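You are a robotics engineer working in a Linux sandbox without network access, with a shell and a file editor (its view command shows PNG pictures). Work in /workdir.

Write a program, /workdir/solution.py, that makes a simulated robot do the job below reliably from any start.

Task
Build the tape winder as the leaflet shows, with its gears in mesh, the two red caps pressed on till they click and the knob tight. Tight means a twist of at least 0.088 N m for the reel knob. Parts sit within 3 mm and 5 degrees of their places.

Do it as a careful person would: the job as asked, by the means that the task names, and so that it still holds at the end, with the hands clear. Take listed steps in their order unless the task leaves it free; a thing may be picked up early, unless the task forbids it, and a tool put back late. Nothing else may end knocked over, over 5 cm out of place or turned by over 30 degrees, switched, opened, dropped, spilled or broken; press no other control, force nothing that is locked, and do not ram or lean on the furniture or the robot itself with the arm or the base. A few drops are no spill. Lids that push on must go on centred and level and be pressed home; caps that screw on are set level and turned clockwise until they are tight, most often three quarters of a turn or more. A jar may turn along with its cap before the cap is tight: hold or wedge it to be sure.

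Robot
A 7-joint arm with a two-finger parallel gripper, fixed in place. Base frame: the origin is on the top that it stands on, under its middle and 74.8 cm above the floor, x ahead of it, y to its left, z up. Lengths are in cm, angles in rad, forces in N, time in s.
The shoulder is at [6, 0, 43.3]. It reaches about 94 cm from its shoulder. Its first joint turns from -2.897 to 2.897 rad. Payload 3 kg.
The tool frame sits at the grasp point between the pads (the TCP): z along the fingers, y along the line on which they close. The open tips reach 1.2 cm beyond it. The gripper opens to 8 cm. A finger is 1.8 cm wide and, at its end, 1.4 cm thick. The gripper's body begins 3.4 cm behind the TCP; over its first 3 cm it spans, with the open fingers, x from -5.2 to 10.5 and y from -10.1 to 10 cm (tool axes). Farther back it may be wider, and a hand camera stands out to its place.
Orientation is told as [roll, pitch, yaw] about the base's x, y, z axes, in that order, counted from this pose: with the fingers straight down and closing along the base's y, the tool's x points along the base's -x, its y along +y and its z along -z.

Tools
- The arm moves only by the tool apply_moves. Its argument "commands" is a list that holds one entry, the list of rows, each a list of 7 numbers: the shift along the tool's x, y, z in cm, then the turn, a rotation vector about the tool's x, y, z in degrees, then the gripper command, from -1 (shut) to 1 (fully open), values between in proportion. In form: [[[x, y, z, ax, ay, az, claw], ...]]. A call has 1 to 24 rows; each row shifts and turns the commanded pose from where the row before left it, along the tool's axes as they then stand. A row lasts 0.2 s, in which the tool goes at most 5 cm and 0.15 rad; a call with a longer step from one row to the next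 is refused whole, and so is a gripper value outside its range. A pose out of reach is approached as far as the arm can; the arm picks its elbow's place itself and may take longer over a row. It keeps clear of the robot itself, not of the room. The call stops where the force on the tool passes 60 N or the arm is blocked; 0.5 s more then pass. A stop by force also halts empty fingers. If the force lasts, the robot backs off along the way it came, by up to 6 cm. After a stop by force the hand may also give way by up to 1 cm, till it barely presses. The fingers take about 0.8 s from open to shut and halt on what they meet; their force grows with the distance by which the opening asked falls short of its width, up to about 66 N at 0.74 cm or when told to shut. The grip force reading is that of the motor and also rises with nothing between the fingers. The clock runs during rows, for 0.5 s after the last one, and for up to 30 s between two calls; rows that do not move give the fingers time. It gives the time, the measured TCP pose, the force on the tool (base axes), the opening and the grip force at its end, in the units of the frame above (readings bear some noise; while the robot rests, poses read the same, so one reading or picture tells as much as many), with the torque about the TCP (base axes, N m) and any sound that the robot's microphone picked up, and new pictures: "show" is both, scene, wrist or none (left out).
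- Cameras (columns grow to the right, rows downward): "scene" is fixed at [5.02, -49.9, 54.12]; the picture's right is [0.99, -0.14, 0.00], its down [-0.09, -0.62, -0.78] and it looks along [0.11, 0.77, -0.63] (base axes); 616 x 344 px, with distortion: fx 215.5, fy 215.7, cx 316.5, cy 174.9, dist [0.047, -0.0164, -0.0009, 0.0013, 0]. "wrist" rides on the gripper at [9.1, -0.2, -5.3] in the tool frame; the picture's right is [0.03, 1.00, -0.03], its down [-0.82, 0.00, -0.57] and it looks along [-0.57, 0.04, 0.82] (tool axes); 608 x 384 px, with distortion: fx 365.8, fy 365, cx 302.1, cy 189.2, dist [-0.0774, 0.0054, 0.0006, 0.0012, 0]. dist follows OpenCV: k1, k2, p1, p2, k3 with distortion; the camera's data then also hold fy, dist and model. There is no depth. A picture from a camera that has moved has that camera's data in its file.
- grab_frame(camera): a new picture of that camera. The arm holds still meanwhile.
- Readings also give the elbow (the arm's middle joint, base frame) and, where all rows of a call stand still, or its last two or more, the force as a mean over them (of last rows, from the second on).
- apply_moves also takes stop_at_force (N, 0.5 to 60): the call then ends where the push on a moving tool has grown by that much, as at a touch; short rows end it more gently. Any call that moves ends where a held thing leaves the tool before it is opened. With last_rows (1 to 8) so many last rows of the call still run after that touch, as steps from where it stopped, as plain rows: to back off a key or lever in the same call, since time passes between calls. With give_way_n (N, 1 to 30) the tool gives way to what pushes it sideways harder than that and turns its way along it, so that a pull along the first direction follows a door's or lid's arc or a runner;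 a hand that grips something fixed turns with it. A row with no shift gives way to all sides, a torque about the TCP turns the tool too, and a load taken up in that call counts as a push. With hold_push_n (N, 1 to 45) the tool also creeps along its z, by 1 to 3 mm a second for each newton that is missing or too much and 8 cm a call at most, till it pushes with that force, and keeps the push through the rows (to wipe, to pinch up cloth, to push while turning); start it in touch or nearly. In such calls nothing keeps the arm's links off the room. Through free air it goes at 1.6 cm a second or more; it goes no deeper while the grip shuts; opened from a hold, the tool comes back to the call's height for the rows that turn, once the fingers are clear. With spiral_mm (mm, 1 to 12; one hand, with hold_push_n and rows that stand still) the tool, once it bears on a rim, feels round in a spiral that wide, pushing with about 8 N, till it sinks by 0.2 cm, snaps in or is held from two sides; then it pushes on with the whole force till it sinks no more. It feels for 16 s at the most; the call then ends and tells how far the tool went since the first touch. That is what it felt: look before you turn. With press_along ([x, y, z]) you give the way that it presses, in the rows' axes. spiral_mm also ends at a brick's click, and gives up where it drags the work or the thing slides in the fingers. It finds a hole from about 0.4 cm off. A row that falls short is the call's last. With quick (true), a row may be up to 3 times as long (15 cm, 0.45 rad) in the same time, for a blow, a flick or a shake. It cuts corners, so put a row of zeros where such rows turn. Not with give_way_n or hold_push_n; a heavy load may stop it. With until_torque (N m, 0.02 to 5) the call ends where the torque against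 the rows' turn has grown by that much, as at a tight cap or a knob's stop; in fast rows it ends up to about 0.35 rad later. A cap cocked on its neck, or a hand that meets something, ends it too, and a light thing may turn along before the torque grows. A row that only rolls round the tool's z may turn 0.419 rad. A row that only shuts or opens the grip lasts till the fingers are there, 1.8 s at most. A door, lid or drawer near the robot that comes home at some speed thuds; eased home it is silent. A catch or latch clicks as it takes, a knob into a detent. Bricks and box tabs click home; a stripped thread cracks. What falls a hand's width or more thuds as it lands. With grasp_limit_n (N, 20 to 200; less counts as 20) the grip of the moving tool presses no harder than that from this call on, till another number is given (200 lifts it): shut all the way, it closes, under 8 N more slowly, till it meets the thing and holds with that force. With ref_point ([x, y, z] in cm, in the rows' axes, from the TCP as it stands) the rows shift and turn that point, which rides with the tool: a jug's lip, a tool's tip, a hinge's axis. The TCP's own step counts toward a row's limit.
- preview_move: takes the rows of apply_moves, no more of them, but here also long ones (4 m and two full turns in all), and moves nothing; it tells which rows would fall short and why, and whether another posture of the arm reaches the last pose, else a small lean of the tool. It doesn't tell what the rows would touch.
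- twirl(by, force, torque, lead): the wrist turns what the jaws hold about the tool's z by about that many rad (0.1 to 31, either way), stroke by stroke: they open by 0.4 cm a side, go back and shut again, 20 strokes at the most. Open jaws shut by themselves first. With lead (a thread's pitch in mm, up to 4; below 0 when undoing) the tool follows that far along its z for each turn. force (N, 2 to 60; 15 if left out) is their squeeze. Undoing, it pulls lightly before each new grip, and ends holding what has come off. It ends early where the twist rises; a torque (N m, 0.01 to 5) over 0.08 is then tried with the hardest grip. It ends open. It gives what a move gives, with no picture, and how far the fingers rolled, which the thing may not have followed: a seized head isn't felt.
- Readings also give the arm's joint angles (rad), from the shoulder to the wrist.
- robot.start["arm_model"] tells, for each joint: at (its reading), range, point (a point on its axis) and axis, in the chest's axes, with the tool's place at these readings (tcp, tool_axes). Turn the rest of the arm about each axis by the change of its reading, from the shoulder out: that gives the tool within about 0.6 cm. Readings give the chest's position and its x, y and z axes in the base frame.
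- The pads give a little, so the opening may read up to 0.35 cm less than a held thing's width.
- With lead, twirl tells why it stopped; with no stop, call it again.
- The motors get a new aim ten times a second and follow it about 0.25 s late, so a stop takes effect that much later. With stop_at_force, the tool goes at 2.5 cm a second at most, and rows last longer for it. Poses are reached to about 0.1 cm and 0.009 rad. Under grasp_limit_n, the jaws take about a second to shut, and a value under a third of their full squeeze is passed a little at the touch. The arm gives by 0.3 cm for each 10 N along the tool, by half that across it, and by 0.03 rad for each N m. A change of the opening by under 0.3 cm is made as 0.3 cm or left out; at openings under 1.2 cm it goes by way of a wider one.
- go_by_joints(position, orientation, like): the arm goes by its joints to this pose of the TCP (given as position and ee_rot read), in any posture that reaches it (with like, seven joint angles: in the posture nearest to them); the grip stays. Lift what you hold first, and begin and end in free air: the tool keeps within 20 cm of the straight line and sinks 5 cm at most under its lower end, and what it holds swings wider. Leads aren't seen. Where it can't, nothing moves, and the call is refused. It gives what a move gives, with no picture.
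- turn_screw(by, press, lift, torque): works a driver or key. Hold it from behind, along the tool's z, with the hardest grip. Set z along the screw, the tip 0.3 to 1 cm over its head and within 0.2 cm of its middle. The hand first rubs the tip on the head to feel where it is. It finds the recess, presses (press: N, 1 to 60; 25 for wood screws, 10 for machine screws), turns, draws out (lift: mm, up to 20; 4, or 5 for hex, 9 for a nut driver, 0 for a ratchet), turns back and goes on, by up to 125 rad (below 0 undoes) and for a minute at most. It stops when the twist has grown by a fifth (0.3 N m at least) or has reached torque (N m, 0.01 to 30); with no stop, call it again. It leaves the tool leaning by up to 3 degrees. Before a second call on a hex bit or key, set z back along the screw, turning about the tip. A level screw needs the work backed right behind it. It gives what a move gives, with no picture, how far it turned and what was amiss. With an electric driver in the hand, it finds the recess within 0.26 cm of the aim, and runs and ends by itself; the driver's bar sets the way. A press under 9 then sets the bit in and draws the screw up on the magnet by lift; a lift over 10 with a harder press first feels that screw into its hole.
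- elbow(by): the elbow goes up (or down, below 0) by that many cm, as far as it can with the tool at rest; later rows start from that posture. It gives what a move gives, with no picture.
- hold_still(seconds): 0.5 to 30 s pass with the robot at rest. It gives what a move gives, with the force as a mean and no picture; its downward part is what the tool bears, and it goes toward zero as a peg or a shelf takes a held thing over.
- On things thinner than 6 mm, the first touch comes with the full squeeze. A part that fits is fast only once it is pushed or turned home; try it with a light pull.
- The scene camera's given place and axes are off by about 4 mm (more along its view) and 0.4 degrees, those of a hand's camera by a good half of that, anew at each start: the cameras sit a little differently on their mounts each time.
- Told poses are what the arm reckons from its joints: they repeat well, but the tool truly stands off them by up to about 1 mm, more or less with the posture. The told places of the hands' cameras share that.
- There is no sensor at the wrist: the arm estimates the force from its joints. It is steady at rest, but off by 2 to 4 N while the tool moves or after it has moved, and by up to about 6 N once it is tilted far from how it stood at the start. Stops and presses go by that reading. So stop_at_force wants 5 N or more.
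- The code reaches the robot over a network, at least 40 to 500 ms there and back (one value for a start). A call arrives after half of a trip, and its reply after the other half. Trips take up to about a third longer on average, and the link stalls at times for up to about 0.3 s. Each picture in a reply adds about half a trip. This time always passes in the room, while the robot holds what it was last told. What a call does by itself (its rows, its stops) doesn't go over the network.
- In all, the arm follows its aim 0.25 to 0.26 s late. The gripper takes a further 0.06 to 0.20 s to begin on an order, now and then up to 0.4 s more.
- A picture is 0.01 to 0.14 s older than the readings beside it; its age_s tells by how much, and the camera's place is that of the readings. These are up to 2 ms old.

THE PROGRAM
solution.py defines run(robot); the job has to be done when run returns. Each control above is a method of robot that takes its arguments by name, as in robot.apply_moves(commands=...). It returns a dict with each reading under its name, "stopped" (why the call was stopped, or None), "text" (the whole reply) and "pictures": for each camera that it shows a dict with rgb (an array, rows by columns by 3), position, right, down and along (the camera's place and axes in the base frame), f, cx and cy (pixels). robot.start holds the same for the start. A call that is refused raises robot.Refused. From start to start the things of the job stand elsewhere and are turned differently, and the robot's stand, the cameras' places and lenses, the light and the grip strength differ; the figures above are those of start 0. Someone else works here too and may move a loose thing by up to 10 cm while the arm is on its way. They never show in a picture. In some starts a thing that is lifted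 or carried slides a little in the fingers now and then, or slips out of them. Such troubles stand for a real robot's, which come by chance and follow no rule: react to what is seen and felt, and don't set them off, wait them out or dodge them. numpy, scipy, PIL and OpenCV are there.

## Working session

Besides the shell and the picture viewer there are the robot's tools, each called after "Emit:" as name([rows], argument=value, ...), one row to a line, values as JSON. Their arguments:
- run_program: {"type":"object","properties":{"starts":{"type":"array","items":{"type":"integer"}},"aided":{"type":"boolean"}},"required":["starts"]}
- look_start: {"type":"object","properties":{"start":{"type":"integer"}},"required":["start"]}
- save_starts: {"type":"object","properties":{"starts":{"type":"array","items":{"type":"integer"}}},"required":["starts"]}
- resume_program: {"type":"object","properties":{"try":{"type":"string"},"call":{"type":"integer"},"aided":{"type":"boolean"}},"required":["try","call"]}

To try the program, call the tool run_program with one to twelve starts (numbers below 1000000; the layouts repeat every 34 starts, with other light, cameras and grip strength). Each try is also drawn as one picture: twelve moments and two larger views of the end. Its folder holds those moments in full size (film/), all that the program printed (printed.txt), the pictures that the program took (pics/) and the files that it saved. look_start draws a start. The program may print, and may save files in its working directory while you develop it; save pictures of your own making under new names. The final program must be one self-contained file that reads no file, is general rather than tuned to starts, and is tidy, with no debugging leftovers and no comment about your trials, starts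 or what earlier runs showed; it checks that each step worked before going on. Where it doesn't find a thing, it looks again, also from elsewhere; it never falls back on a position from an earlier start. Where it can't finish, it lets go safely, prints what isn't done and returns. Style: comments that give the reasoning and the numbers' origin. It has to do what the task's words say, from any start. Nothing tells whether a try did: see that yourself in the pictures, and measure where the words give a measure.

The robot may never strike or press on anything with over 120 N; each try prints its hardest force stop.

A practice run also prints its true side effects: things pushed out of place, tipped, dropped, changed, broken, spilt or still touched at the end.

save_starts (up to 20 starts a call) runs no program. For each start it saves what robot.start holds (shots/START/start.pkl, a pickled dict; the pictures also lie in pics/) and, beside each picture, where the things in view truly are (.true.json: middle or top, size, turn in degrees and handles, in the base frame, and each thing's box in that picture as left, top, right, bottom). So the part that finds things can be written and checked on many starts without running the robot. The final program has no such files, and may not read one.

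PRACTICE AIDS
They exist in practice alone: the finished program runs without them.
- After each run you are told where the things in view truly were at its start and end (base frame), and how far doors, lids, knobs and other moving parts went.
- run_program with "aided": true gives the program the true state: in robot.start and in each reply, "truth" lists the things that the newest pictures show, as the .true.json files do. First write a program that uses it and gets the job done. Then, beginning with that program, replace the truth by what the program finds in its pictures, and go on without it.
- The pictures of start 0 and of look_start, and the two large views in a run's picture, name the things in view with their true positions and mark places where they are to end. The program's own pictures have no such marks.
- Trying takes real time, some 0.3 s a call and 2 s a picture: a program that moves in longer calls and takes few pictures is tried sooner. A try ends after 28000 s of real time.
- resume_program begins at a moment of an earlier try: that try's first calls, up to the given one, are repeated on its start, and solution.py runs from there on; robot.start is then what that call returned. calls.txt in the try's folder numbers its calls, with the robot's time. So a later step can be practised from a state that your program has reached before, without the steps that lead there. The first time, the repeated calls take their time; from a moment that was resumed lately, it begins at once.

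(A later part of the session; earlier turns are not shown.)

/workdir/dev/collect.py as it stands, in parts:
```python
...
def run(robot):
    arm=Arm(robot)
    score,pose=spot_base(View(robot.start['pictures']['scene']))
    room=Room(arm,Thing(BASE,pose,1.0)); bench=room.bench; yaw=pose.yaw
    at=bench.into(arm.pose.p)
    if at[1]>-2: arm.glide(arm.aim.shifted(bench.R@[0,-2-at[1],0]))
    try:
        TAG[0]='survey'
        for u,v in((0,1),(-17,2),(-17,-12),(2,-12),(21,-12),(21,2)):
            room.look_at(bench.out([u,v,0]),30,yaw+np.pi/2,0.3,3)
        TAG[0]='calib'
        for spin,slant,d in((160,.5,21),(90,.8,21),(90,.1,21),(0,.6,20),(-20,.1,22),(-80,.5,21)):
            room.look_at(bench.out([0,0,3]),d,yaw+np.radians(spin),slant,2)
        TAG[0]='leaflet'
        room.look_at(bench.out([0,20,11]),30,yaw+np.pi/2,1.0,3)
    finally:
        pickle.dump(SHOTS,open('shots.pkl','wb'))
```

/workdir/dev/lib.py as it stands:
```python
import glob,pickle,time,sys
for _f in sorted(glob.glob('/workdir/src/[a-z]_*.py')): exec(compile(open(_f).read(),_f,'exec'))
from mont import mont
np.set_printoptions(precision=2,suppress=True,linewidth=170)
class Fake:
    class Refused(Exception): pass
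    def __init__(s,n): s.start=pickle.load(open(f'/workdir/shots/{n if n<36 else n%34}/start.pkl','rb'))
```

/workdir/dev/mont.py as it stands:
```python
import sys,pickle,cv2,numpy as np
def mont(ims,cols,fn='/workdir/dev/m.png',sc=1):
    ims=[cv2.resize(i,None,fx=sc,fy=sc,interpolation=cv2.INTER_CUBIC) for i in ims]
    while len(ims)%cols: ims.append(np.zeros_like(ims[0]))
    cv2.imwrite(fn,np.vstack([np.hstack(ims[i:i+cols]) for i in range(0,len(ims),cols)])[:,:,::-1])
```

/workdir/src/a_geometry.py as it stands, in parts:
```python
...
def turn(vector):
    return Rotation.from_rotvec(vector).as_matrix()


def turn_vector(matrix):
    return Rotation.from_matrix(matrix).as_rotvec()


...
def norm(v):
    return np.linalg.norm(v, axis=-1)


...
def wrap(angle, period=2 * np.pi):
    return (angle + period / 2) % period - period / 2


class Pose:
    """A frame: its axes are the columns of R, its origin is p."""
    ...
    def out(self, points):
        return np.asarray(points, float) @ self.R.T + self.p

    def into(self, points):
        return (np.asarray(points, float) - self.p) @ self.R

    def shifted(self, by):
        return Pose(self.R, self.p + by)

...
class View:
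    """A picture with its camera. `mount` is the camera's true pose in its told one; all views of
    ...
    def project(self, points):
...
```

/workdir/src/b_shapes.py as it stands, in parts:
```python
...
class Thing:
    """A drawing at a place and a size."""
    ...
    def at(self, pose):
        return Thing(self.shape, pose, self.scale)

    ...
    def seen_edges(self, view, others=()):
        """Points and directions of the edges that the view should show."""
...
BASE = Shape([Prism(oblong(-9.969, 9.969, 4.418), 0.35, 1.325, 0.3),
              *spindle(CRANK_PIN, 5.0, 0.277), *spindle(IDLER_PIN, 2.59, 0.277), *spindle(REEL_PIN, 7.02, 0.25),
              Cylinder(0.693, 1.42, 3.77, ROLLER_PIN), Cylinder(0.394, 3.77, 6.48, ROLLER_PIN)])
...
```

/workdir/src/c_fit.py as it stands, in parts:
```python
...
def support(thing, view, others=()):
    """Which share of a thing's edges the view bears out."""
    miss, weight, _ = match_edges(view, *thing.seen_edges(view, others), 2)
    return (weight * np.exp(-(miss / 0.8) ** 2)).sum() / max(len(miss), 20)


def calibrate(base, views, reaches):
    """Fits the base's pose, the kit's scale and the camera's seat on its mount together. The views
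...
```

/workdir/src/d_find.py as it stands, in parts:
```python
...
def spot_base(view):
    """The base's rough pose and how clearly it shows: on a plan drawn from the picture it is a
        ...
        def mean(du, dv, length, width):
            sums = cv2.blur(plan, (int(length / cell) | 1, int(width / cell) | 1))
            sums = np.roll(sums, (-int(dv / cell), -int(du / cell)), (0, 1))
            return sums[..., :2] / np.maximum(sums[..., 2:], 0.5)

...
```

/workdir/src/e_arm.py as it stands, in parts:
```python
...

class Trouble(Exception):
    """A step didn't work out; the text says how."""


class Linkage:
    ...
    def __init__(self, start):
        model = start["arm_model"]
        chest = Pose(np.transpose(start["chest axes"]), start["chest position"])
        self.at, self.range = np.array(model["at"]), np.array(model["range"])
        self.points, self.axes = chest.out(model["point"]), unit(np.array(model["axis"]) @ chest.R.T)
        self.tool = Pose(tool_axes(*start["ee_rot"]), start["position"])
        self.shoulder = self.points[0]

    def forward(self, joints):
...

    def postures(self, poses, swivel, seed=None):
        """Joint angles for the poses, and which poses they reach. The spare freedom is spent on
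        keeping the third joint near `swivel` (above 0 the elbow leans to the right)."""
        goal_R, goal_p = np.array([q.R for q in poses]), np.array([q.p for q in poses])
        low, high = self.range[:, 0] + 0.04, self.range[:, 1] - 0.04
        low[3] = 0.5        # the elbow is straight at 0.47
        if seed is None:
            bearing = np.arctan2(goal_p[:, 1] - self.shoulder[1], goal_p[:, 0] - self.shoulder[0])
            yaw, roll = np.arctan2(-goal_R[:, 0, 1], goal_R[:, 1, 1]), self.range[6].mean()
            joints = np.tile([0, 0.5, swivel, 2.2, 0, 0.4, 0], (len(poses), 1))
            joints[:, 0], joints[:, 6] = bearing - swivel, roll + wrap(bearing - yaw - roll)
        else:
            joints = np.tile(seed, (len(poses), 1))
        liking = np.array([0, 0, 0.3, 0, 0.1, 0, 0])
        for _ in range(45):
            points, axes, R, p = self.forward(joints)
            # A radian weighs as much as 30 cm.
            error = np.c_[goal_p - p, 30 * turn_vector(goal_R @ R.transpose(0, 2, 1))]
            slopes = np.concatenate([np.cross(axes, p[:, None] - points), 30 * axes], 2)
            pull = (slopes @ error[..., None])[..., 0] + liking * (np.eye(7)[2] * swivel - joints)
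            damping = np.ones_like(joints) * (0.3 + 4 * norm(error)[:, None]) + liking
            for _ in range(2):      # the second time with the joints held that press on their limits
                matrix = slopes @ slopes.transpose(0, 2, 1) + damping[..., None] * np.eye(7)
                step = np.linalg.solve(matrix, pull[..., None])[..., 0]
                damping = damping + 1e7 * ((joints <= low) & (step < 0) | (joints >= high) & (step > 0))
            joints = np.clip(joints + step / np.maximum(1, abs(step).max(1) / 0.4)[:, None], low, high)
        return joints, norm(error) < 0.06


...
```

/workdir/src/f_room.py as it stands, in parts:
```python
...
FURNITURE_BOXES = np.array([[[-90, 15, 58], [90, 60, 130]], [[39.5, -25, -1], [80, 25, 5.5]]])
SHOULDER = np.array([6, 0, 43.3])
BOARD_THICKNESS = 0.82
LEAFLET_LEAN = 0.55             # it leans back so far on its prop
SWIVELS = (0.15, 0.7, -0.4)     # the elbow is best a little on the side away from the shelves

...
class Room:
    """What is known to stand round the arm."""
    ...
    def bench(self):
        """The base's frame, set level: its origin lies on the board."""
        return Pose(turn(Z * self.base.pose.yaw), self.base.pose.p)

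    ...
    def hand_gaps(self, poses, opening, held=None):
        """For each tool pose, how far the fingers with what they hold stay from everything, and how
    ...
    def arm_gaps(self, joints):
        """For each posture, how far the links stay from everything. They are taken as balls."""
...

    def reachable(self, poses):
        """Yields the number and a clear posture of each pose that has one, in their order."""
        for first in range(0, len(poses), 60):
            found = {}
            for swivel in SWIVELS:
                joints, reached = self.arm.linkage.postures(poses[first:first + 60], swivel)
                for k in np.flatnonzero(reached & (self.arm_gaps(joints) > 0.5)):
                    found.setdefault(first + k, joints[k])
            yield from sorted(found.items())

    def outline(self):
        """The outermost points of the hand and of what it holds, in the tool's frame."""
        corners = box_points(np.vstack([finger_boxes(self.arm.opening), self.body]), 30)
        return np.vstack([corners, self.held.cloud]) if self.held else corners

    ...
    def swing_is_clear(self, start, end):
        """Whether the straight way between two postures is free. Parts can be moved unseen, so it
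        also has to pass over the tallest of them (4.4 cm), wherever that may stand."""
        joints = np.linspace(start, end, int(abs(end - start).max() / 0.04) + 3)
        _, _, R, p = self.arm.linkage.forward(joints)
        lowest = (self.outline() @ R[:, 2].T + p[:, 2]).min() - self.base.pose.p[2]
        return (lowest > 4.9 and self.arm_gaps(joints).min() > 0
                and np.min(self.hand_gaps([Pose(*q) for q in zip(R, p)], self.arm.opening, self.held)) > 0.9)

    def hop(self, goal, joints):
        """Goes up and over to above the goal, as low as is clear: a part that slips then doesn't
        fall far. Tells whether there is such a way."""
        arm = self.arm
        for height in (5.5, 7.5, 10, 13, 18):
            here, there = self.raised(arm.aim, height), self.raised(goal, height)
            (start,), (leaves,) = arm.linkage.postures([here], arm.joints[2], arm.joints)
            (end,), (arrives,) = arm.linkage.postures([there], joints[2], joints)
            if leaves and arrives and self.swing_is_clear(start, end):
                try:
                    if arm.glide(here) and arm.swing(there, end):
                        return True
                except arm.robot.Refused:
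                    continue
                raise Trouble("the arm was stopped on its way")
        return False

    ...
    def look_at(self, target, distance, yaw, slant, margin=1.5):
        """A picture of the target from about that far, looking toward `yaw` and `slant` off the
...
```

```bash
cd /workdir/dev && cat >> lib.py <<'E'
L=pickle.load(open('/workdir/dev/layouts.pkl','rb'))
def get(s,n): return next((t for t in L[s%34].values() if t['name']==n),None)
class KinArm(Arm):
    log=False
    def glide(s,goal,speed=0,**k):
        (q,),(ok,)=s.linkage.postures([goal],s.joints[2],s.joints)
        if s.log and norm(goal.p-s.aim.p)>0: print('glide',goal.p,ok)
        if ok: s.joints=q; s.aim=s.pose=goal
        return ok
    def swing(s,goal,q):
        if s.log: print('swing',goal.p,q)
        s.joints=q; s.aim=s.pose=goal; return True
    def look(s): return None
    def jaws(s,o,**k): s.opening=o
def kin(n):
    arm=KinArm(Fake(n)); b=get(n,'winder base')
    if b is None:
        w=get(n,'work board'); P=Pose(turn(Z*np.radians(w['yaw'])),[*w['centre'][:2],w['foot_top_z'][1]]); P.p=P.out([0,4.8,0]); sc=1
    else: P=Pose(turn(Z*np.radians(b['yaw'])),[*b['centre'][:2],b['foot_top_z'][0]]); sc=b['size'][0]/20
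    room=Room(arm,Thing(BASE,P,sc)); at=room.bench.into(arm.pose.p)
    if at[1]>-2: arm.glide(arm.aim.shifted(room.bench.R@[0,-2-at[1],0]))
    return arm,room
def load(run):
    S=pickle.load(open(f'/workdir/runs/{run}/shots.pkl','rb')); m=Pose(); V=[]
    for s in S:
        v=View(s,m,Pose(*s['tool']),s['w']); v.tag=s['tag']; v.truth=s['truth']; v.raw=s; V.append(v)
    return V
def overlay(v,things,k=2,others=(),col=(255,0,255)):
    im=cv2.resize(v.rgb,None,fx=k,fy=k,interpolation=cv2.INTER_CUBIC)
    for t in things:
        for x,y in (v.project(t.seen_edges(v,others)[0])+.5)*k-.5: im[int(round(y)),int(round(x))]=col
    return im
def crop(v,t,k=3,size=110,others=()):
    im=overlay(v,[t],k,others,(0,255,0)); c=(v.project(t.middle)+.5)*k
    return cv2.getRectSubPix(im,(size*k,size*k),(float(round(c[0]))+.5,float(round(c[1]))+.5))
E
cat > t1.py <<'E'
from lib import *
for n in (3,4,22):
    arm,room=kin(n); bench=room.bench; yaw=bench.yaw; arm.log=True; print(n)
    h=room.hop
    def hop(g,q):
        r=h(g,q)
        if not r: print('  no hop',g.p,q,room.arm_gaps(q[None]),room.arm_gaps(arm.joints[None]))
        return r
    room.hop=hop
    try:
        for u,v in((0,1),(-17,2),(-17,-12),(2,-12),(21,-12),(21,2)):
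            room.look_at(bench.out([u,v,0]),30,yaw+np.pi/2,0.3,3)
        for spin,slant,d in((160,.5,21),(90,.8,21),(90,.1,21),(0,.6,20),(-20,.1,22),(-80,.5,21)):
            room.look_at(bench.out([0,0,3]),d,yaw+np.radians(spin),slant,2); print(room.arm_gaps(arm.joints[None]))
    except Trouble as e: print(e)
E
python3 t1.py
```

```text
3
swing [ 25.37 -38.78  21.72] [-1.13  0.11  0.07  2.58 -0.75  0.56 -0.97]
  no hop [ 21.38 -21.1   21.75] [-0.37 -0.22 -0.34  2.98 -0.94  0.85 -0.46] [1.9] [0.51]
swing [ 17.64 -45.74  20.7 ] [-1.46  0.21  0.13  2.49 -0.06  0.44 -1.08]
  no hop [ 21.38 -21.1   21.75] [-0.37 -0.22 -0.34  2.98 -0.94  0.85 -0.46] [1.9] [5.65]
swing [ 17.64 -45.74  20.7 ] [-1.46  0.21  0.13  2.49 -0.06  0.44 -0.28]
  no hop [ 21.38 -21.1   21.75] [-0.37 -0.22 -0.34  2.98 -0.94  0.85 -0.46] [1.9] [5.65]
swing [ 18.64 -26.66  21.72] [-1.36 -0.17 -0.02  2.97 -1.86  0.05 -1.15]
swing [  5.21 -31.6   21.72] [-1.43 -0.18 -0.24  2.97 -1.24  0.34 -1.07]
swing [ 15.56 -47.54  21.72] [-1.34  0.2  -0.01  2.47 -0.8   0.48 -1.2 ]
swing [ 25.9  -63.47  21.72] [-1.11  0.61 -0.11  1.8  -0.45  0.71 -1.43]
  no hop [ 37.65 -55.85  21.72] [-1.43  0.65  0.51  1.8  -0.85  0.95 -1.01] [6.93] [0.91]
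  no hop [ 17.64 -45.74  20.7 ] [-1.47  0.21  0.14  2.49 -0.07  0.44 -1.08] [5.72] [0.91]
  no hop [ 17.64 -45.74  20.7 ] [-1.47  0.21  0.14  2.49 -0.07  0.44 -0.28] [5.73] [0.91]
  no hop [ 42.08 -52.97  21.75] [-1.25  0.7   0.49  1.72 -1.02  1.18 -0.8 ] [2.84] [0.91]
  no hop [ 17.64 -45.74  20.7 ] [-1.47  0.21  0.14  2.49 -0.07  0.44 -1.08] [5.72] [0.91]
  no hop [ 17.64 -45.74  20.7 ] [-1.47  0.21  0.14  2.49 -0.07  0.44 -0.28] [5.73] [0.91]
  no hop [ 36.61 -54.83  25.54] [-1.46  0.6   0.55  1.77 -0.72  1.12 -0.78] [6.73] [0.91]
  no hop [ 17.64 -45.74  20.7 ] [-1.47  0.21  0.14  2.49 -0.07  0.44 -1.08] [5.72] [0.91]
  no hop [ 17.64 -45.74  20.7 ] [-1.47  0.21  0.14  2.49 -0.07  0.44 -0.28] [5.73] [0.91]
  no hop [ 41.06 -52.7   21.75] [-1.32  0.6   0.49  1.91 -1.2   0.94 -0.96] [3.91] [0.91]
  no hop [ 17.64 -45.74  20.7 ] [-1.47  0.21  0.14  2.49 -0.07  0.44 -1.08] [5.72] [0.91]
  no hop [ 17.64 -45.74  20.7 ] [-1.47  0.21  0.14  2.49 -0.07  0.44 -0.28] [5.73] [0.91]
  no hop [ 29.47 -61.16  17.84] [-1.38  0.69  0.16  1.76  0.05  0.74 -1.86] [8.6] [0.91]
  no hop [ 17.64 -45.74  20.7 ] [-1.47  0.21  0.14  2.49 -0.07  0.44 -1.08] [5.72] [0.91]
  no hop [ 17.64 -45.74  20.7 ] [-1.47  0.21  0.14  2.49 -0.07  0.44 -0.28] [5.73] [0.91]
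the hand can't get there
4
swing [ 38.43 -27.49  21.44] [-0.75  0.1   0.08  2.6  -0.63  0.54 -0.98]
swing [ 29.45 -11.75  21.22] [-0.5  -0.19  0.26  2.97 -0.68  0.74 -0.52]
  no hop [ 13.72 -30.48  20.34] [-1.99 -0.17  0.79  3.    0.32  0.25 -2.38] [3.01] [0.91]
swing [ 31.69 -36.49  20.3 ] [-1.1   0.16  0.13  2.58 -0.06  0.4  -1.02]
swing [ 13.72 -30.48  20.34] [-2.   -0.17  0.81  3.    0.33  0.25 -2.39]
swing [ 31.6  -38.73  21.44] [-0.99  0.17  0.02  2.52 -0.69  0.46 -1.22]
swing [ 46.16 -50.94  21.44] [-0.79  0.58 -0.07  1.85 -0.4   0.7  -1.42]
swing [ 55.16 -40.22  21.44] [-0.58  0.57 -0.05  1.86 -0.39  0.78 -1.21]
  no hop [ 39.98 -28.85  15.77] [-0.75  0.3   0.02  2.61 -0.24  0.15 -2.6 ] [4.38] [-0.84]
  no hop [ 31.69 -36.49  20.3 ] [-1.11  0.16  0.14  2.58 -0.06  0.4  -1.02] [7.96] [-0.84]
  no hop [ 31.69 -36.49  20.3 ] [-1.11  0.16  0.14  2.58 -0.06  0.4  -0.22] [7.96] [-0.84]
  no hop [ 38.41 -26.13  15.78] [-0.8   0.39  0.39  2.68  1.04 -0.39 -3.61] [2.6] [-0.84]
  no hop [ 31.69 -36.49  20.3 ] [-1.11  0.16  0.14  2.58 -0.06  0.4  -1.02] [7.96] [-0.84]
  no hop [ 31.69 -36.49  20.3 ] [-1.11  0.16  0.14  2.58 -0.06  0.4  -0.22] [7.96] [-0.84]
  no hop [ 39.59 -30.86  19.28] [-0.86  0.21  0.09  2.58 -0.27  0.28 -2.26] [5.13] [-0.84]
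  no hop [ 31.69 -36.49  20.3 ] [-1.11  0.16  0.14  2.58 -0.06  0.4  -1.02] [7.96] [-0.84]
  no hop [ 31.69 -36.49  20.3 ] [-1.11  0.16  0.14  2.58 -0.06  0.4  -0.22] [7.96] [-0.84]
  no hop [ 38.07 -26.54  15.78] [-0.77  0.33  0.11  2.81  0.12 -0.34 -3.24] [3.97] [-0.84]
  no hop [ 31.69 -36.49  20.3 ] [-1.11  0.16  0.14  2.58 -0.06  0.4  -1.02] [7.96] [-0.84]
  no hop [ 31.69 -36.49  20.3 ] [-1.11  0.16  0.14  2.58 -0.06  0.4  -0.22] [7.96] [-0.84]
  no hop [ 42.87 -33.85  13.46] [-0.93  0.57  0.16  2.07  0.02  0.89 -2.89] [7.87] [-0.84]
  no hop [ 31.69 -36.49  20.3 ] [-1.11  0.16  0.14  2.58 -0.06  0.4  -1.02] [7.96] [-0.84]
  no hop [ 31.69 -36.49  20.3 ] [-1.11  0.16  0.14  2.58 -0.06  0.4  -0.22] [7.96] [-0.84]
the hand can't get there
22
swing [ 36.05 -46.61  21.89] [-0.94  0.37 -0.01  2.17 -0.43  0.67 -1.14]
swing [ 28.15 -31.53  21.89] [-1.07 -0.    0.15  2.72 -0.56  0.51 -0.96]
swing [ 16.15 -38.74  21.89] [-1.45  0.02  0.14  2.72 -0.69  0.41 -1.22]
swing [ 25.94 -55.02  21.89] [-1.14  0.42 -0.04  2.1  -0.43  0.62 -1.37]
swing [ 35.73 -71.31  21.89] [-1.1   0.97 -0.04  1.14 -0.27  1.03 -1.52]
swing [ 47.73 -64.1   21.89] [-0.92  0.97 -0.04  1.12 -0.27  1.09 -1.35]
swing [ 37.43 -45.52  16.24] [-1.01  0.47  0.04  2.24 -0.12  0.38 -2.63]
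[3.79]
swing [ 31.76 -48.54  15.2 ] [-1.43  0.53  0.3   2.18  0.17  0.49 -1.86]
[13.56]
  no hop [ 39.34 -43.99  15.85] [-0.83  0.54  0.    2.08 -0.7   0.75 -0.8 ] [0.93] [13.56]
swing [ 25.11 -50.48  20.4 ] [-1.33  0.36  0.11  2.26 -0.08  0.53 -0.93]
  no hop [ 39.34 -43.99  15.85] [-0.83  0.54  0.    2.08 -0.7   0.75 -0.8 ] [0.93] [10.04]
swing [ 25.11 -50.48  20.4 ] [-1.33  0.36  0.11  2.26 -0.08  0.53 -0.12]
  no hop [ 39.34 -43.99  15.85] [-0.83  0.54  0.    2.08 -0.7   0.75 -0.8 ] [0.93] [10.04]
swing [ 41.89 -42.46  14.58] [-0.97  0.68  0.3   1.93 -1.    1.12 -0.53]
[-3.17]
  no hop [ 32.76 -43.2   15.19] [-1.13  0.42  0.1   2.37 -0.13  0.32  0.11] [6.65] [-3.17]
  no hop [ 25.11 -50.48  20.4 ] [-1.34  0.36  0.13  2.26 -0.09  0.53 -0.92] [10.25] [-3.17]
  no hop [ 25.11 -50.48  20.4 ] [-1.34  0.36  0.13  2.26 -0.09  0.53 -0.12] [10.25] [-3.17]
  no hop [ 34.3  -45.77  15.4 ] [-1.15  0.53  0.13  2.08 -0.09  0.75  0.08] [7.01] [-3.17]
  no hop [ 25.11 -50.48  20.4 ] [-1.34  0.36  0.13  2.26 -0.09  0.53 -0.92] [10.25] [-3.17]
  no hop [ 25.11 -50.48  20.4 ] [-1.34  0.36  0.13  2.26 -0.09  0.53 -0.12] [10.25] [-3.17]
  no hop [ 32.62 -40.21  18.5 ] [-1.12  0.28  0.12  2.47 -0.13  0.36  0.49] [5.88] [-3.17]
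  no hop [ 25.11 -50.48  20.4 ] [-1.34  0.36  0.13  2.26 -0.09  0.53 -0.92] [10.25] [-3.17]
  no hop [ 25.11 -50.48  20.4 ] [-1.34  0.36  0.13  2.26 -0.09  0.53 -0.12] [10.25] [-3.17]
  no hop [ 30.33 -42.38  14.26] [-1.39  0.45  0.28  2.55 -0.05 -0.1  -0.42] [10.61] [-3.17]
  no hop [ 25.11 -50.48  20.4 ] [-1.34  0.36  0.13  2.26 -0.09  0.53 -0.92] [10.25] [-3.17]
  no hop [ 25.11 -50.48  20.4 ] [-1.34  0.36  0.13  2.26 -0.09  0.53 -0.12] [10.25] [-3.17]
  no hop [ 35.03 -41.47  15.19] [-1.06  0.42  0.08  2.36 -0.18  0.35  1.27] [5.24] [-3.17]
  no hop [ 25.11 -50.48  20.4 ] [-1.34  0.36  0.13  2.26 -0.09  0.53 -0.92] [10.25] [-3.17]
  no hop [ 25.11 -50.48  20.4 ] [-1.34  0.36  0.13  2.26 -0.09  0.53 -0.12] [10.25] [-3.17]
the hand can't get there
```

```bash
cd /workdir && python3 - <<'E'
p='src/e_arm.py'; s=open(p).read()
i=s.index('    def postures'); j=s.index('        for _ in range(45)')
s=s[:i]+'''    def postures(self, poses, swivel=0.0, near=None):
        """Joint angles for the poses, and which poses they reach. The spare freedom is spent on
        staying `near` a posture, or else on keeping the forearm untwisted and the third joint at
        `swivel` (above 0 the elbow leans to the right)."""
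        goal_R, goal_p = np.array([q.R for q in poses]), np.array([q.p for q in poses])
        low, high = self.range[:, 0] + 0.04, self.range[:, 1] - 0.04
        low[3] = 0.5        # the elbow is straight at 0.47
        liked = np.array([0, 0.5, swivel, 2.2, 0, 0.4, 0]) if near is None else near
        liking = np.array([0, 0, 0.3, 0, 0.05, 0, 0])
        joints = np.tile(liked, (len(poses), 1))
        if near is None:
            bearing = np.arctan2(goal_p[:, 1] - SHOULDER[1], goal_p[:, 0] - SHOULDER[0])
            yaw, roll = np.arctan2(-goal_R[:, 0, 1], goal_R[:, 1, 1]), self.range[6].mean()
            joints[:, 0], joints[:, 6] = bearing - swivel, roll + wrap(bearing - yaw - roll)
'''+s[j:]
s=s.replace("liking * (np.eye(7)[2] * swivel - joints)","liking * (liked - joints)")
s=s.replace("        self.shoulder = self.points[0]\n","")
s=s.replace('''class Trouble(Exception):''','''SHOULDER = np.array([6, 0, 43.3])


class Trouble(Exception):''')
open(p,'w').write(s)
p='src/f_room.py'; s=open(p).read()
s=s.replace("SHOULDER = np.array([6, 0, 43.3])\n","")
s=s.replace("postures([here], arm.joints[2], arm.joints)","postures([here], near=arm.joints)").replace("postures([there], joints[2], joints)","postures([there], near=joints)")
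i=s.index('    def reachable'); j=s.index('    def outline')
s=s[:i]+'''    def reachable(self, poses):
        """Yields the number and the clearest posture of each pose that has one, in their order."""
        for first in range(0, len(poses), 40):
            postures, gaps = [], []
            for swivel in SWIVELS:
                joints, reached = self.arm.linkage.postures(poses[first:first + 40], swivel)
                postures.append(joints)
                gaps.append(np.minimum(self.arm_gaps(joints), 7) * reached)     # more is no better
            for k, best in enumerate(np.argmax(gaps, 0)):
                if gaps[best][k] > 1:
                    yield first + k, postures[best][k]

'''+s[j:]
s=s.replace('''        return (lowest > 4.9 and self.arm_gaps(joints).min() > 0
                and np.min(self.hand_gaps([Pose(*q) for q in zip(R, p)], self.arm.opening, self.held)) > 0.9)
''','''        links = self.arm_gaps(joints)
        if lowest < 4.9 or links.min() < min(0.5, links[0], links[-1]) - 0.5:
            return False
        hand = np.min(self.hand_gaps([Pose(*q) for q in zip(R, p)], self.arm.opening, self.held), 0)
        return hand.min() > 0.9
''')
open(p,'w').write(s)
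E
cd dev; sed -i 's/postures(\[goal\],s.joints\[2\],s.joints)/postures([goal],near=s.joints)/' lib.py; sed -i 's/(3,4,22)/range(34)/; s/arm.log=True;//; s/; print(room.arm_gaps(arm.joints\[None\]))//' t1.py; time python3 t1.py | tr '\n' ' '
```

```text
0 1   no hop [52.12 19.59 22.35] [ 0.32  0.25  0.12  2.33 -0.43  0.67 -0.94] [10.23] [1.32]   no hop [54.78  8.95 20.5 ] [ 0.03  0.26  0.14  2.41 -0.08  0.47 -0.72] [17.09] [1.32]   no hop [54.78  8.95 20.5 ] [ 0.03  0.26  0.14  2.41 -0.08  0.47  0.08] [17.09] [1.32]   no hop [51.27 24.99 22.18] [ 0.01  0.45  0.64  2.13 -0.81  1.08 -0.54] [8.07] [1.32]   no hop [54.78  8.95 20.5 ] [ 0.03  0.26  0.14  2.41 -0.08  0.47 -0.72] [17.09] [1.32]   no hop [54.78  8.95 20.5 ] [ 0.03  0.26  0.14  2.41 -0.08  0.47  0.08] [17.09] [1.32]   no hop [51.04 18.81 26.17] [ 0.31  0.16  0.14  2.32 -0.29  0.82 -0.72] [8.48] [1.32]   no hop [54.78  8.95 20.5 ] [ 0.03  0.26  0.14  2.41 -0.08  0.47 -0.72] [17.09] [1.32]   no hop [54.78  8.95 20.5 ] [ 0.03  0.26  0.14  2.41 -0.08  0.47  0.08] [17.09] [1.32]   no hop [50.26 24.3  22.18] [ 0.5   0.28  0.11  2.3  -0.78  0.78 -0.84] [7.55] [1.32]   no hop [54.78  8.95 20.5 ] [ 0.03  0.26  0.14  2.41 -0.08  0.47 -0.72] [17.09] [1.32]   no hop [54.78  8.95 20.5 ] [ 0.03  0.26  0.14  2.41 -0.08  0.47  0.08] [17.09] [1.32]   no hop [50.45 30.19 20.67] [ 0.23  0.66  0.62  1.89 -0.92  1.43 -0.39] [3.17] [1.32]   no hop [54.78  8.95 20.5 ] [ 0.03  0.26  0.14  2.41 -0.08  0.47 -0.72] [17.09] [1.32]   no hop [54.78  8.95 20.5 ] [ 0.03  0.26  0.14  2.41 -0.08  0.47  0.08] [17.09] [1.32] the hand can't get there 2 3   no hop [ 21.38 -21.1   21.75] [-0.34 -0.23 -0.37  2.98 -0.95  0.85 -0.45] [2.13] [3.47]   no hop [ 21.38 -21.1   21.75] [-0.34 -0.23 -0.37  2.98 -0.95  0.85 -0.45] [2.13] [10.22]   no hop [ 21.38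 -21.1   21.75] [-0.34 -0.23 -0.37  2.98 -0.95  0.85 -0.45] [2.13] [10.23] 4 5 6 7 8 9 10 11 12 13 14 15 16 17 18 19 20 21 22 23 24 25 26 27 28   no hop [53.32  9.39 21.54] [ 0.14  0.25  0.12  2.36 -0.55  0.71 -0.83] [10.13] [1.91]   no hop [54.08 -1.09 20.3 ] [-0.18  0.24  0.14  2.46 -0.08  0.45 -0.73] [16.6] [1.91]   no hop [54.08 -1.09 20.3 ] [-0.18  0.24  0.14  2.46 -0.08  0.45  0.07] [16.59] [1.91]   no hop [53.5  14.72 21.51] [-0.16  0.45  0.64  2.16 -0.86  1.14 -0.48] [7.3] [1.91]   no hop [54.08 -1.09 20.3 ] [-0.18  0.24  0.14  2.46 -0.08  0.45 -0.73] [16.6] [1.91]   no hop [54.08 -1.09 20.3 ] [-0.18  0.24  0.14  2.46 -0.08  0.45  0.07] [16.59] [1.91]   no hop [51.96  8.92 25.36] [ 0.13  0.16  0.14  2.35 -0.37  0.88 -0.65] [7.89] [1.91]   no hop [54.08 -1.09 20.3 ] [-0.18  0.24  0.14  2.46 -0.08  0.45 -0.73] [16.6] [1.91]   no hop [54.08 -1.09 20.3 ] [-0.18  0.24  0.14  2.46 -0.08  0.45  0.07] [16.59] [1.91]   no hop [52.6  14.2  21.51] [-0.19  0.35  0.64  2.32 -1.04  0.95 -0.65] [8.43] [1.91]   no hop [54.08 -1.09 20.3 ] [-0.18  0.24  0.14  2.46 -0.08  0.45 -0.73] [16.6] [1.91]   no hop [54.08 -1.09 20.3 ] [-0.18  0.24  0.14  2.46 -0.08  0.45  0.07] [16.59] [1.91]   no hop [53.68 19.88 20.16] [ 0.05  0.67  0.62  1.92 -0.95  1.5  -0.35] [1.76] [1.91]   no hop [54.08 -1.09 20.3 ] [-0.18  0.24  0.14  2.46 -0.08  0.45 -0.73] [16.6] [1.91]   no hop [54.08 -1.09 20.3 ] [-0.18  0.24  0.14  2.46 -0.08  0.45  0.07] [16.59] [1.91] the hand can't get there 29 30 31 32 33 
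real	2m38.136s
user	2m31.592s
sys	0m6.338s
```

```bash
cd /workdir && sed -i 's/        return hand.min() > 0.9/        return hand.min() > min(0.9, hand[0] - 0.1)/' src/f_room.py && cd dev && cat > t2.py <<'E'
from lib import *
for n in range(34):
    arm,room=kin(n); a0=KinArm(Fake(n))
    print(n,room.bench.into(a0.pose.p),np.min(room.hand_gaps([a0.pose],8)).round(1),room.arm_gaps(a0.joints[None]),'->',np.min(room.hand_gaps([arm.pose],8)).round(1),room.arm_gaps(arm.joints[None]),arm.pose.p) if room.bench.into(a0.pose.p)[1]>-2 else 0
E
python3 t2.py
```

```text
1 [-32.25  19.89  26.2 ] 1.1 [1.32] -> 1.1 [1.32] [17.94 35.4  26.7 ]
6 [-25.45  16.65  28.64] 3.9 [-1.21] -> 3.9 [-1.21] [28.06 31.3  29.14]
8 [-11.45   0.89  32.37] 14.1 [9.25] -> 15.4 [9.39] [23.19 38.26 32.67]
10 [-1.66 18.33 25.13] 1.9 [1.2] -> 19.3 [10.28] [ 38.9  -27.46  25.93]
14 [-3.9   4.67 30.94] 14.5 [5.94] -> 15.9 [10.73] [31.72 38.69 31.14]
15 [-1.21 15.62 24.26] 3.8 [2.31] -> 15.5 [10.67] [ 40.   -28.6   24.56]
17 [-5.54  4.63 32.86] 12.5 [5.83] -> 14.3 [6.81] [ 40.34 -19.97  33.06]
22 [-3.68  6.77 33.24] 12.2 [3.7] -> 15.1 [5.34] [ 31.79 -42.18  33.64]
23 [-2.98  4.12 26.63] 13.0 [7.62] -> 18.2 [12.55] [51.97 16.96 27.33]
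25 [-5.81 12.03 27.95] 7.0 [0.5] -> 18.5 [12.6] [43.48 17.83 28.75]
28 [-20.55  17.83  25.54] 0.9 [1.91] -> 0.9 [1.91] [34.58 29.44 25.84]
29 [ 5.18  7.68 25.46] 10.1 [5.32] -> 18.3 [10.53] [ 46.6  -22.01  25.56]
30 [-8.6 11.6 25.6] 7.1 [1.85] -> 18.7 [3.91] [ 37.16 -26.84  26.3 ]
33 [-5.68 10.53 33.47] 11.3 [0.02] -> 13.6 [8.1] [42.78  9.9  33.87]
```

```bash
cd /workdir/dev && python3 - <<'E'
s=open('lib.py').read()
s=s.replace("if at[1]>-2: arm.glide(arm.aim.shifted(room.bench.R@[0,-2-at[1],0]))","if at[1]>0: arm.glide(Pose(arm.aim.R,room.bench.out([0,-2,at[2]])))")
open('lib.py','w').write(s)
s=open('collect.py').read()
s=s.replace("if at[1]>-2: arm.glide(arm.aim.shifted(bench.R@[0,-2-at[1],0]))","if at[1]>0: arm.glide(Pose(arm.aim.R,room.bench.out([0,-2,at[2]])))")
open('collect.py','w').write(s)
E
cat > t3.py <<'E'
from lib import *
ims=[]; out={}
for r in ['008_start1']+[f'011_start{n}' for n in (2,5,6,10,12,18,22,23)]:
    n=int(r.split('start')[1]); V=load(r)
    sc,pose=spot_base(View(Fake(n).start['pictures']['scene']))
    t=time.time()
    C=[v for v in V if v.tag=='calib']; S=[v for v in V if v.tag=='survey']
    b=Thing(BASE,pose,1.0)
    b=calibrate(b,S,(18,14,10,7,5,3.5))
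    b1=b
    b=calibrate(b,C+S[:1],(7,5,3.5,2.5,1.5,1.5,1.5))
    T=[t for v in V for t in v.truth if t['name']=='winder base'][0]
    print(n,'%.1fs'%(time.time()-t),(b1.pose.p-b.pose.p),'err mm',(b.pose.p-[*T['centre'][:2],T['foot_top_z'][0]])*10,'yaw %.2f tilt %.2f'%(np.degrees(b.pose.yaw)-T['yaw'],np.degrees(b.pose.tilt)),'sc %.4f %.4f'%(b.scale,T['size'][0]/20),V[0].mount.p*10,np.degrees(turn_vector(V[0].mount.R)),np.array([support(b,v) for v in C]))
    out[r]=(b.pose.R,b.pose.p,b.scale,V[0].mount.R,V[0].mount.p)
    if V[-1].tag=='leaflet': ims.append(V[-1].rgb[::-1,::-1])
print(T)
pickle.dump(out,open('calib.pkl','wb'))
mont(ims,3)
E
python3 t3.py
```

```text
1 0.6s [ 0.12 -0.02 -0.3 ] err mm [1.86 2.13 0.2 ] yaw -0.70 tilt 0.22 sc 1.0107 1.0150 [-1.42  0.96 -1.19] [-0.33  0.17  0.45] [0.19 0.58 0.58 0.13 0.08 0.06]
2 0.6s [ 0.02 -0.02 -0.08] err mm [-0.17  0.34  0.37] yaw 0.32 tilt 0.06 sc 0.9890 0.9950 [-0.62  0.67 -0.59] [ 0.06  0.12 -0.32] [0.55 0.54 0.51 0.53 0.58 0.57]
5 0.6s [-0.14 -0.13  0.84] err mm [ 0.31 -0.99 -1.43] yaw 0.52 tilt 0.33 sc 1.0216 1.0050 [-0.45 -0.55  1.87] [ 0.03 -0.07 -0.42] [0.3  0.63 0.59 0.12 0.13 0.21]
6 0.6s [-0.03 -0.04 -0.1 ] err mm [-0.08 -0.29  0.56] yaw 0.37 tilt 0.11 sc 1.0834 1.0800 [-1.16  1.63 -1.42] [ 0.02 -0.04 -0.16] [0.63 0.6  0.57 0.57 0.64 0.63]
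10 0.6s [ 0.25 -0.06 -0.26] err mm [ 0.54  0.01 -0.7 ] yaw -0.08 tilt 0.06 sc 0.9464 0.9450 [ 1.29 -0.23 -4.75] [-0.3   0.29  0.1 ] [0.57 0.63 0.61 0.63 0.64 0.67]
12 0.6s [ 0.07 -0.09  0.13] err mm [-0.38 -0.03  0.59] yaw 0.31 tilt 0.07 sc 0.9976 1.0050 [ 0.79 -2.95  2.8 ] [0.1  0.   0.04] [0.54 0.54 0.53 0.57 0.57 0.56]
18 0.6s [ 0.16 -0.2  -0.07] err mm [-0.13 -0.51  0.2 ] yaw -0.45 tilt 0.06 sc 1.0317 1.0300 [ 1.41 -1.2   1.65] [-0.31  0.45  0.04] [0.6  0.59 0.59 0.56 0.62 0.64]
22 0.5s [0.07 0.22 0.12] err mm [ 0.01  0.48 -0.39] yaw -0.03 tilt 0.21 sc 0.9238 0.9350 [-0.98 -0.2   2.34] [0.31 0.24 0.19] [0.54 0.54 0.51]
23 0.6s [ 0.   -0.12  0.23] err mm [-1.5  -1.53 -0.23] yaw 0.74 tilt 0.29 sc 1.0141 1.0100 [0.38 2.14 0.68] [ 0.17  0.21 -0.55] [0.21 0.5  0.6  0.12 0.14 0.08]
{'name': 'winder base', 'centre': [54.6, 19.4, 4.7], 'size': [20.2, 9.1, 7.9], 'yaw': 9.0, 'tilt': 0, 'foot_top_z': [0.7, 8.6]}
```

View /workdir/dev/m.png

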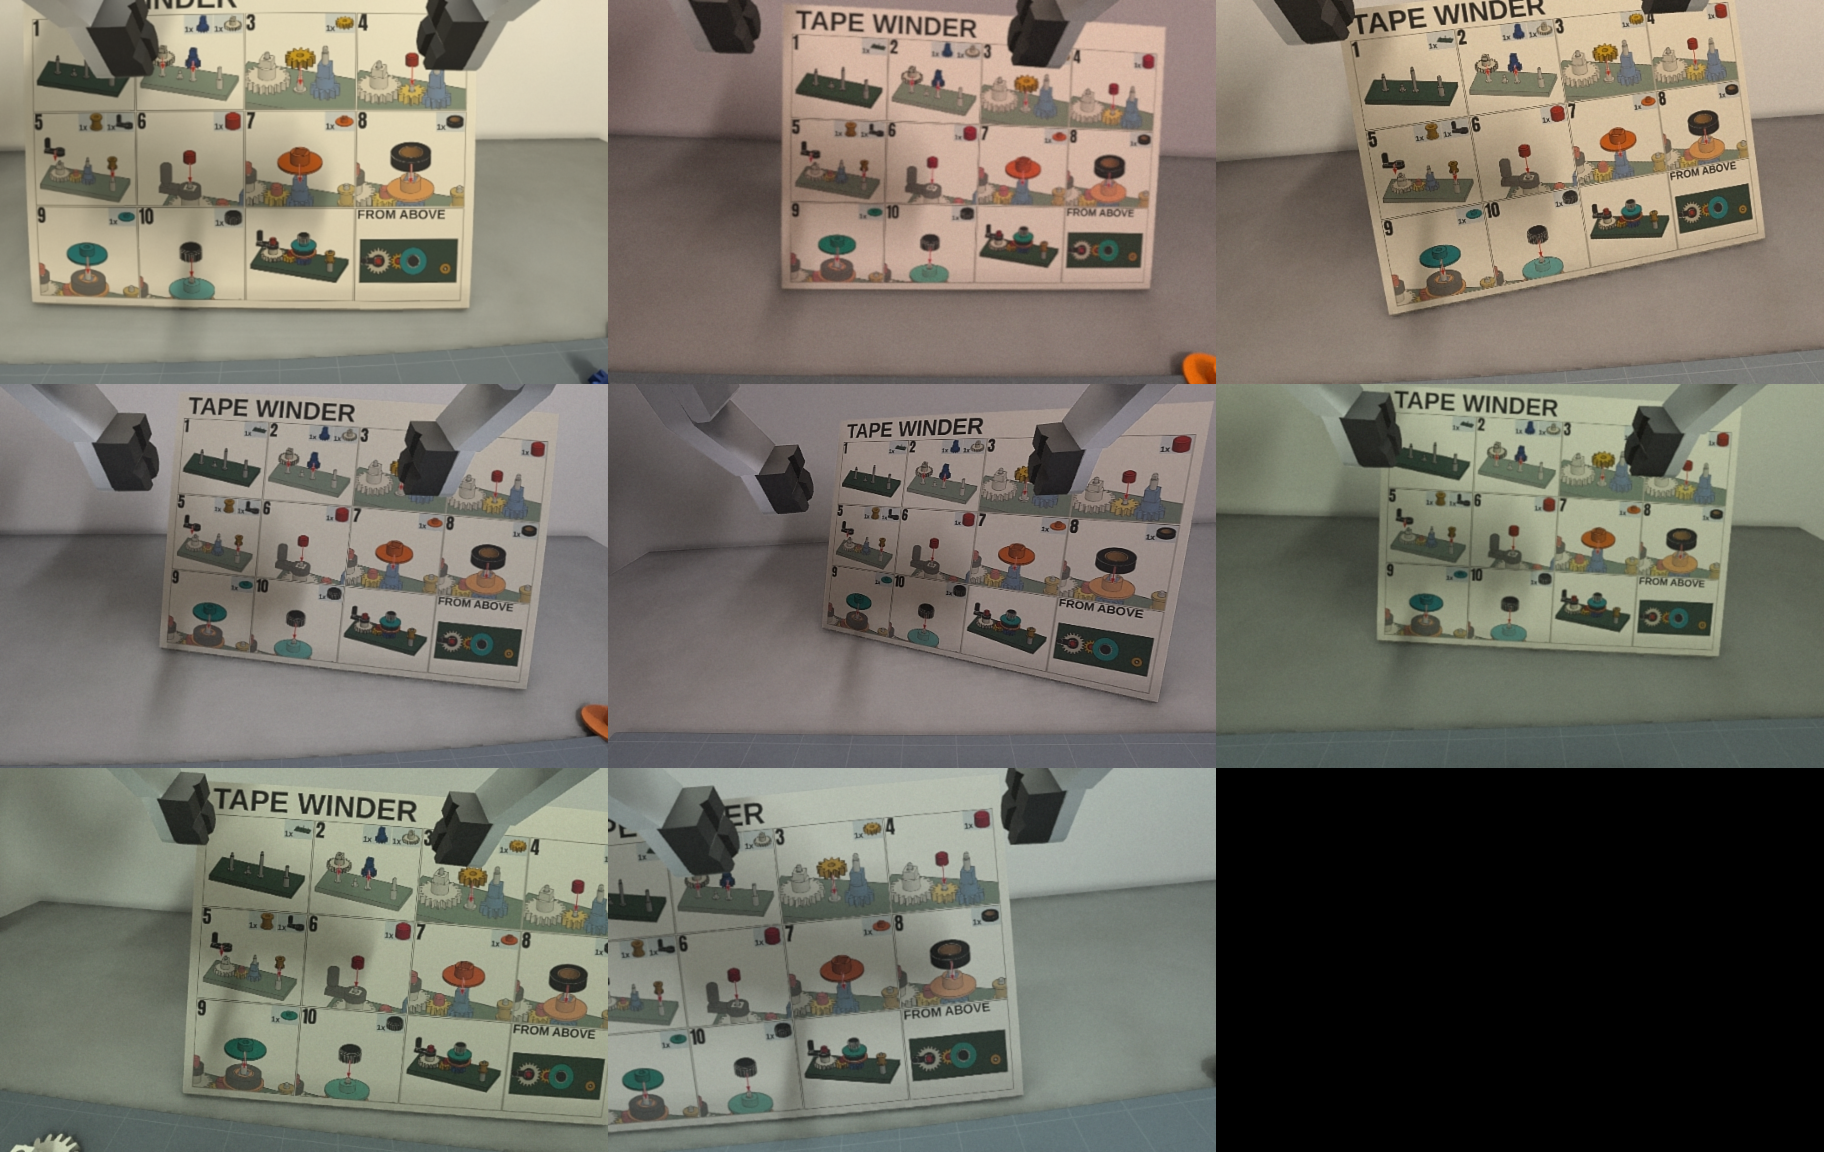

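```bash
cd /workdir/dev && python3 - <<'E'
s=open('t3.py').read()
s=s.replace("b=calibrate(b,S,(18,14,10,7,5,3.5))","b=calibrate(b,S+C,(24,20,16,13,10,8))")
s=s.replace("if V[-1].tag=='leaflet': ims.append(V[-1].rgb[::-1,::-1])","print('   ',T['size'],[t['size'] for v in V for t in v.truth if t['name']=='large gear'][0])\n    if n in (2,12,22): ims+= [overlay(v,[b])[100:600,200:1000] for v in C[1:3]]").replace("mont(ims,3)","mont(ims,2)")
open('t3.py','w').write(s)
E
python3 t3.py
```

```text
1 1.1s [ 0.   -0.   -0.01] err mm [-0.66 -0.38 -0.42] yaw -0.45 tilt 0.13 sc 1.0138 1.0150 [ 2.11 -0.57 -2.47] [-0.18  0.    0.22] [0.58 0.58 0.58 0.6  0.6  0.62]
    [20.3, 9.1, 7.9] [5.6, 5.6, 3.4]
2 1.1s [-0.   -0.01 -0.01] err mm [-0.17  0.34  0.37] yaw 0.32 tilt 0.06 sc 0.9890 0.9950 [-0.62  0.67 -0.6 ] [ 0.07  0.12 -0.32] [0.55 0.54 0.51 0.53 0.58 0.57]
    [19.9, 8.9, 7.7] [5.5, 5.5, 3.4]
5 1.1s [ 0.   -0.    0.04] err mm [ 0.36  0.5  -0.83] yaw 0.25 tilt 0.08 sc 1.0162 1.0050 [-1.99  0.37  3.6 ] [-0.04  0.12 -0.1 ] [0.58 0.65 0.59 0.67 0.66 0.65]
    [20.1, 9.0, 7.8] [5.5, 5.5, 3.4]
6 1.1s [-0.   -0.01  0.01] err mm [-0.08 -0.29  0.56] yaw 0.37 tilt 0.11 sc 1.0834 1.0800 [-1.16  1.64 -1.43] [ 0.02 -0.04 -0.16] [0.63 0.6  0.57 0.57 0.64 0.63]
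    [21.6, 9.7, 8.4] [5.9, 5.9, 3.7]
10 1.1s [-0.   -0.01  0.02] err mm [ 0.54  0.01 -0.7 ] yaw -0.08 tilt 0.06 sc 0.9464 0.9450 [ 1.29 -0.23 -4.76] [-0.3   0.29  0.1 ] [0.57 0.63 0.61 0.63 0.64 0.67]
    [18.9, 8.5, 7.4] [5.2, 5.2, 3.2]
12 1.1s [-0.   -0.02 -0.01] err mm [-0.38 -0.03  0.59] yaw 0.31 tilt 0.07 sc 0.9977 1.0050 [ 0.79 -2.95  2.79] [0.1  0.   0.04] [0.54 0.54 0.53 0.57 0.57 0.56]
    [20.1, 9.0, 7.8] [5.5, 5.5, 3.4]
18 1.1s [-0.01  0.   -0.01] err mm [-0.13 -0.51  0.2 ] yaw -0.45 tilt 0.06 sc 1.0317 1.0300 [ 1.41 -1.2   1.66] [-0.31  0.45  0.04] [0.6  0.59 0.59 0.56 0.62 0.64]
    [20.6, 9.2, 8.0] [5.7, 5.7, 3.5]
22 0.8s [ 0.01  0.01 -0.05] err mm [ 0.01  0.48 -0.38] yaw -0.03 tilt 0.21 sc 0.9237 0.9350 [-0.98 -0.21  2.37] [0.31 0.24 0.19] [0.54 0.54 0.51]
    [18.7, 8.4, 7.3] [5.1, 5.1, 3.2]
23 1.0s [ 0.   -0.01 -0.01] err mm [-0.34  0.48  0.7 ] yaw 0.56 tilt 0.04 sc 1.0131 1.0100 [-1.7   3.07  0.91] [-0.05  0.4  -0.36] [0.59 0.51 0.53 0.61 0.62 0.58]
    [20.2, 9.1, 7.9] [5.6, 5.6, 3.4]
{'name': 'winder base', 'centre': [54.6, 19.4, 4.7], 'size': [20.2, 9.1, 7.9], 'yaw': 9.0, 'tilt': 0, 'foot_top_z': [0.7, 8.6]}
```

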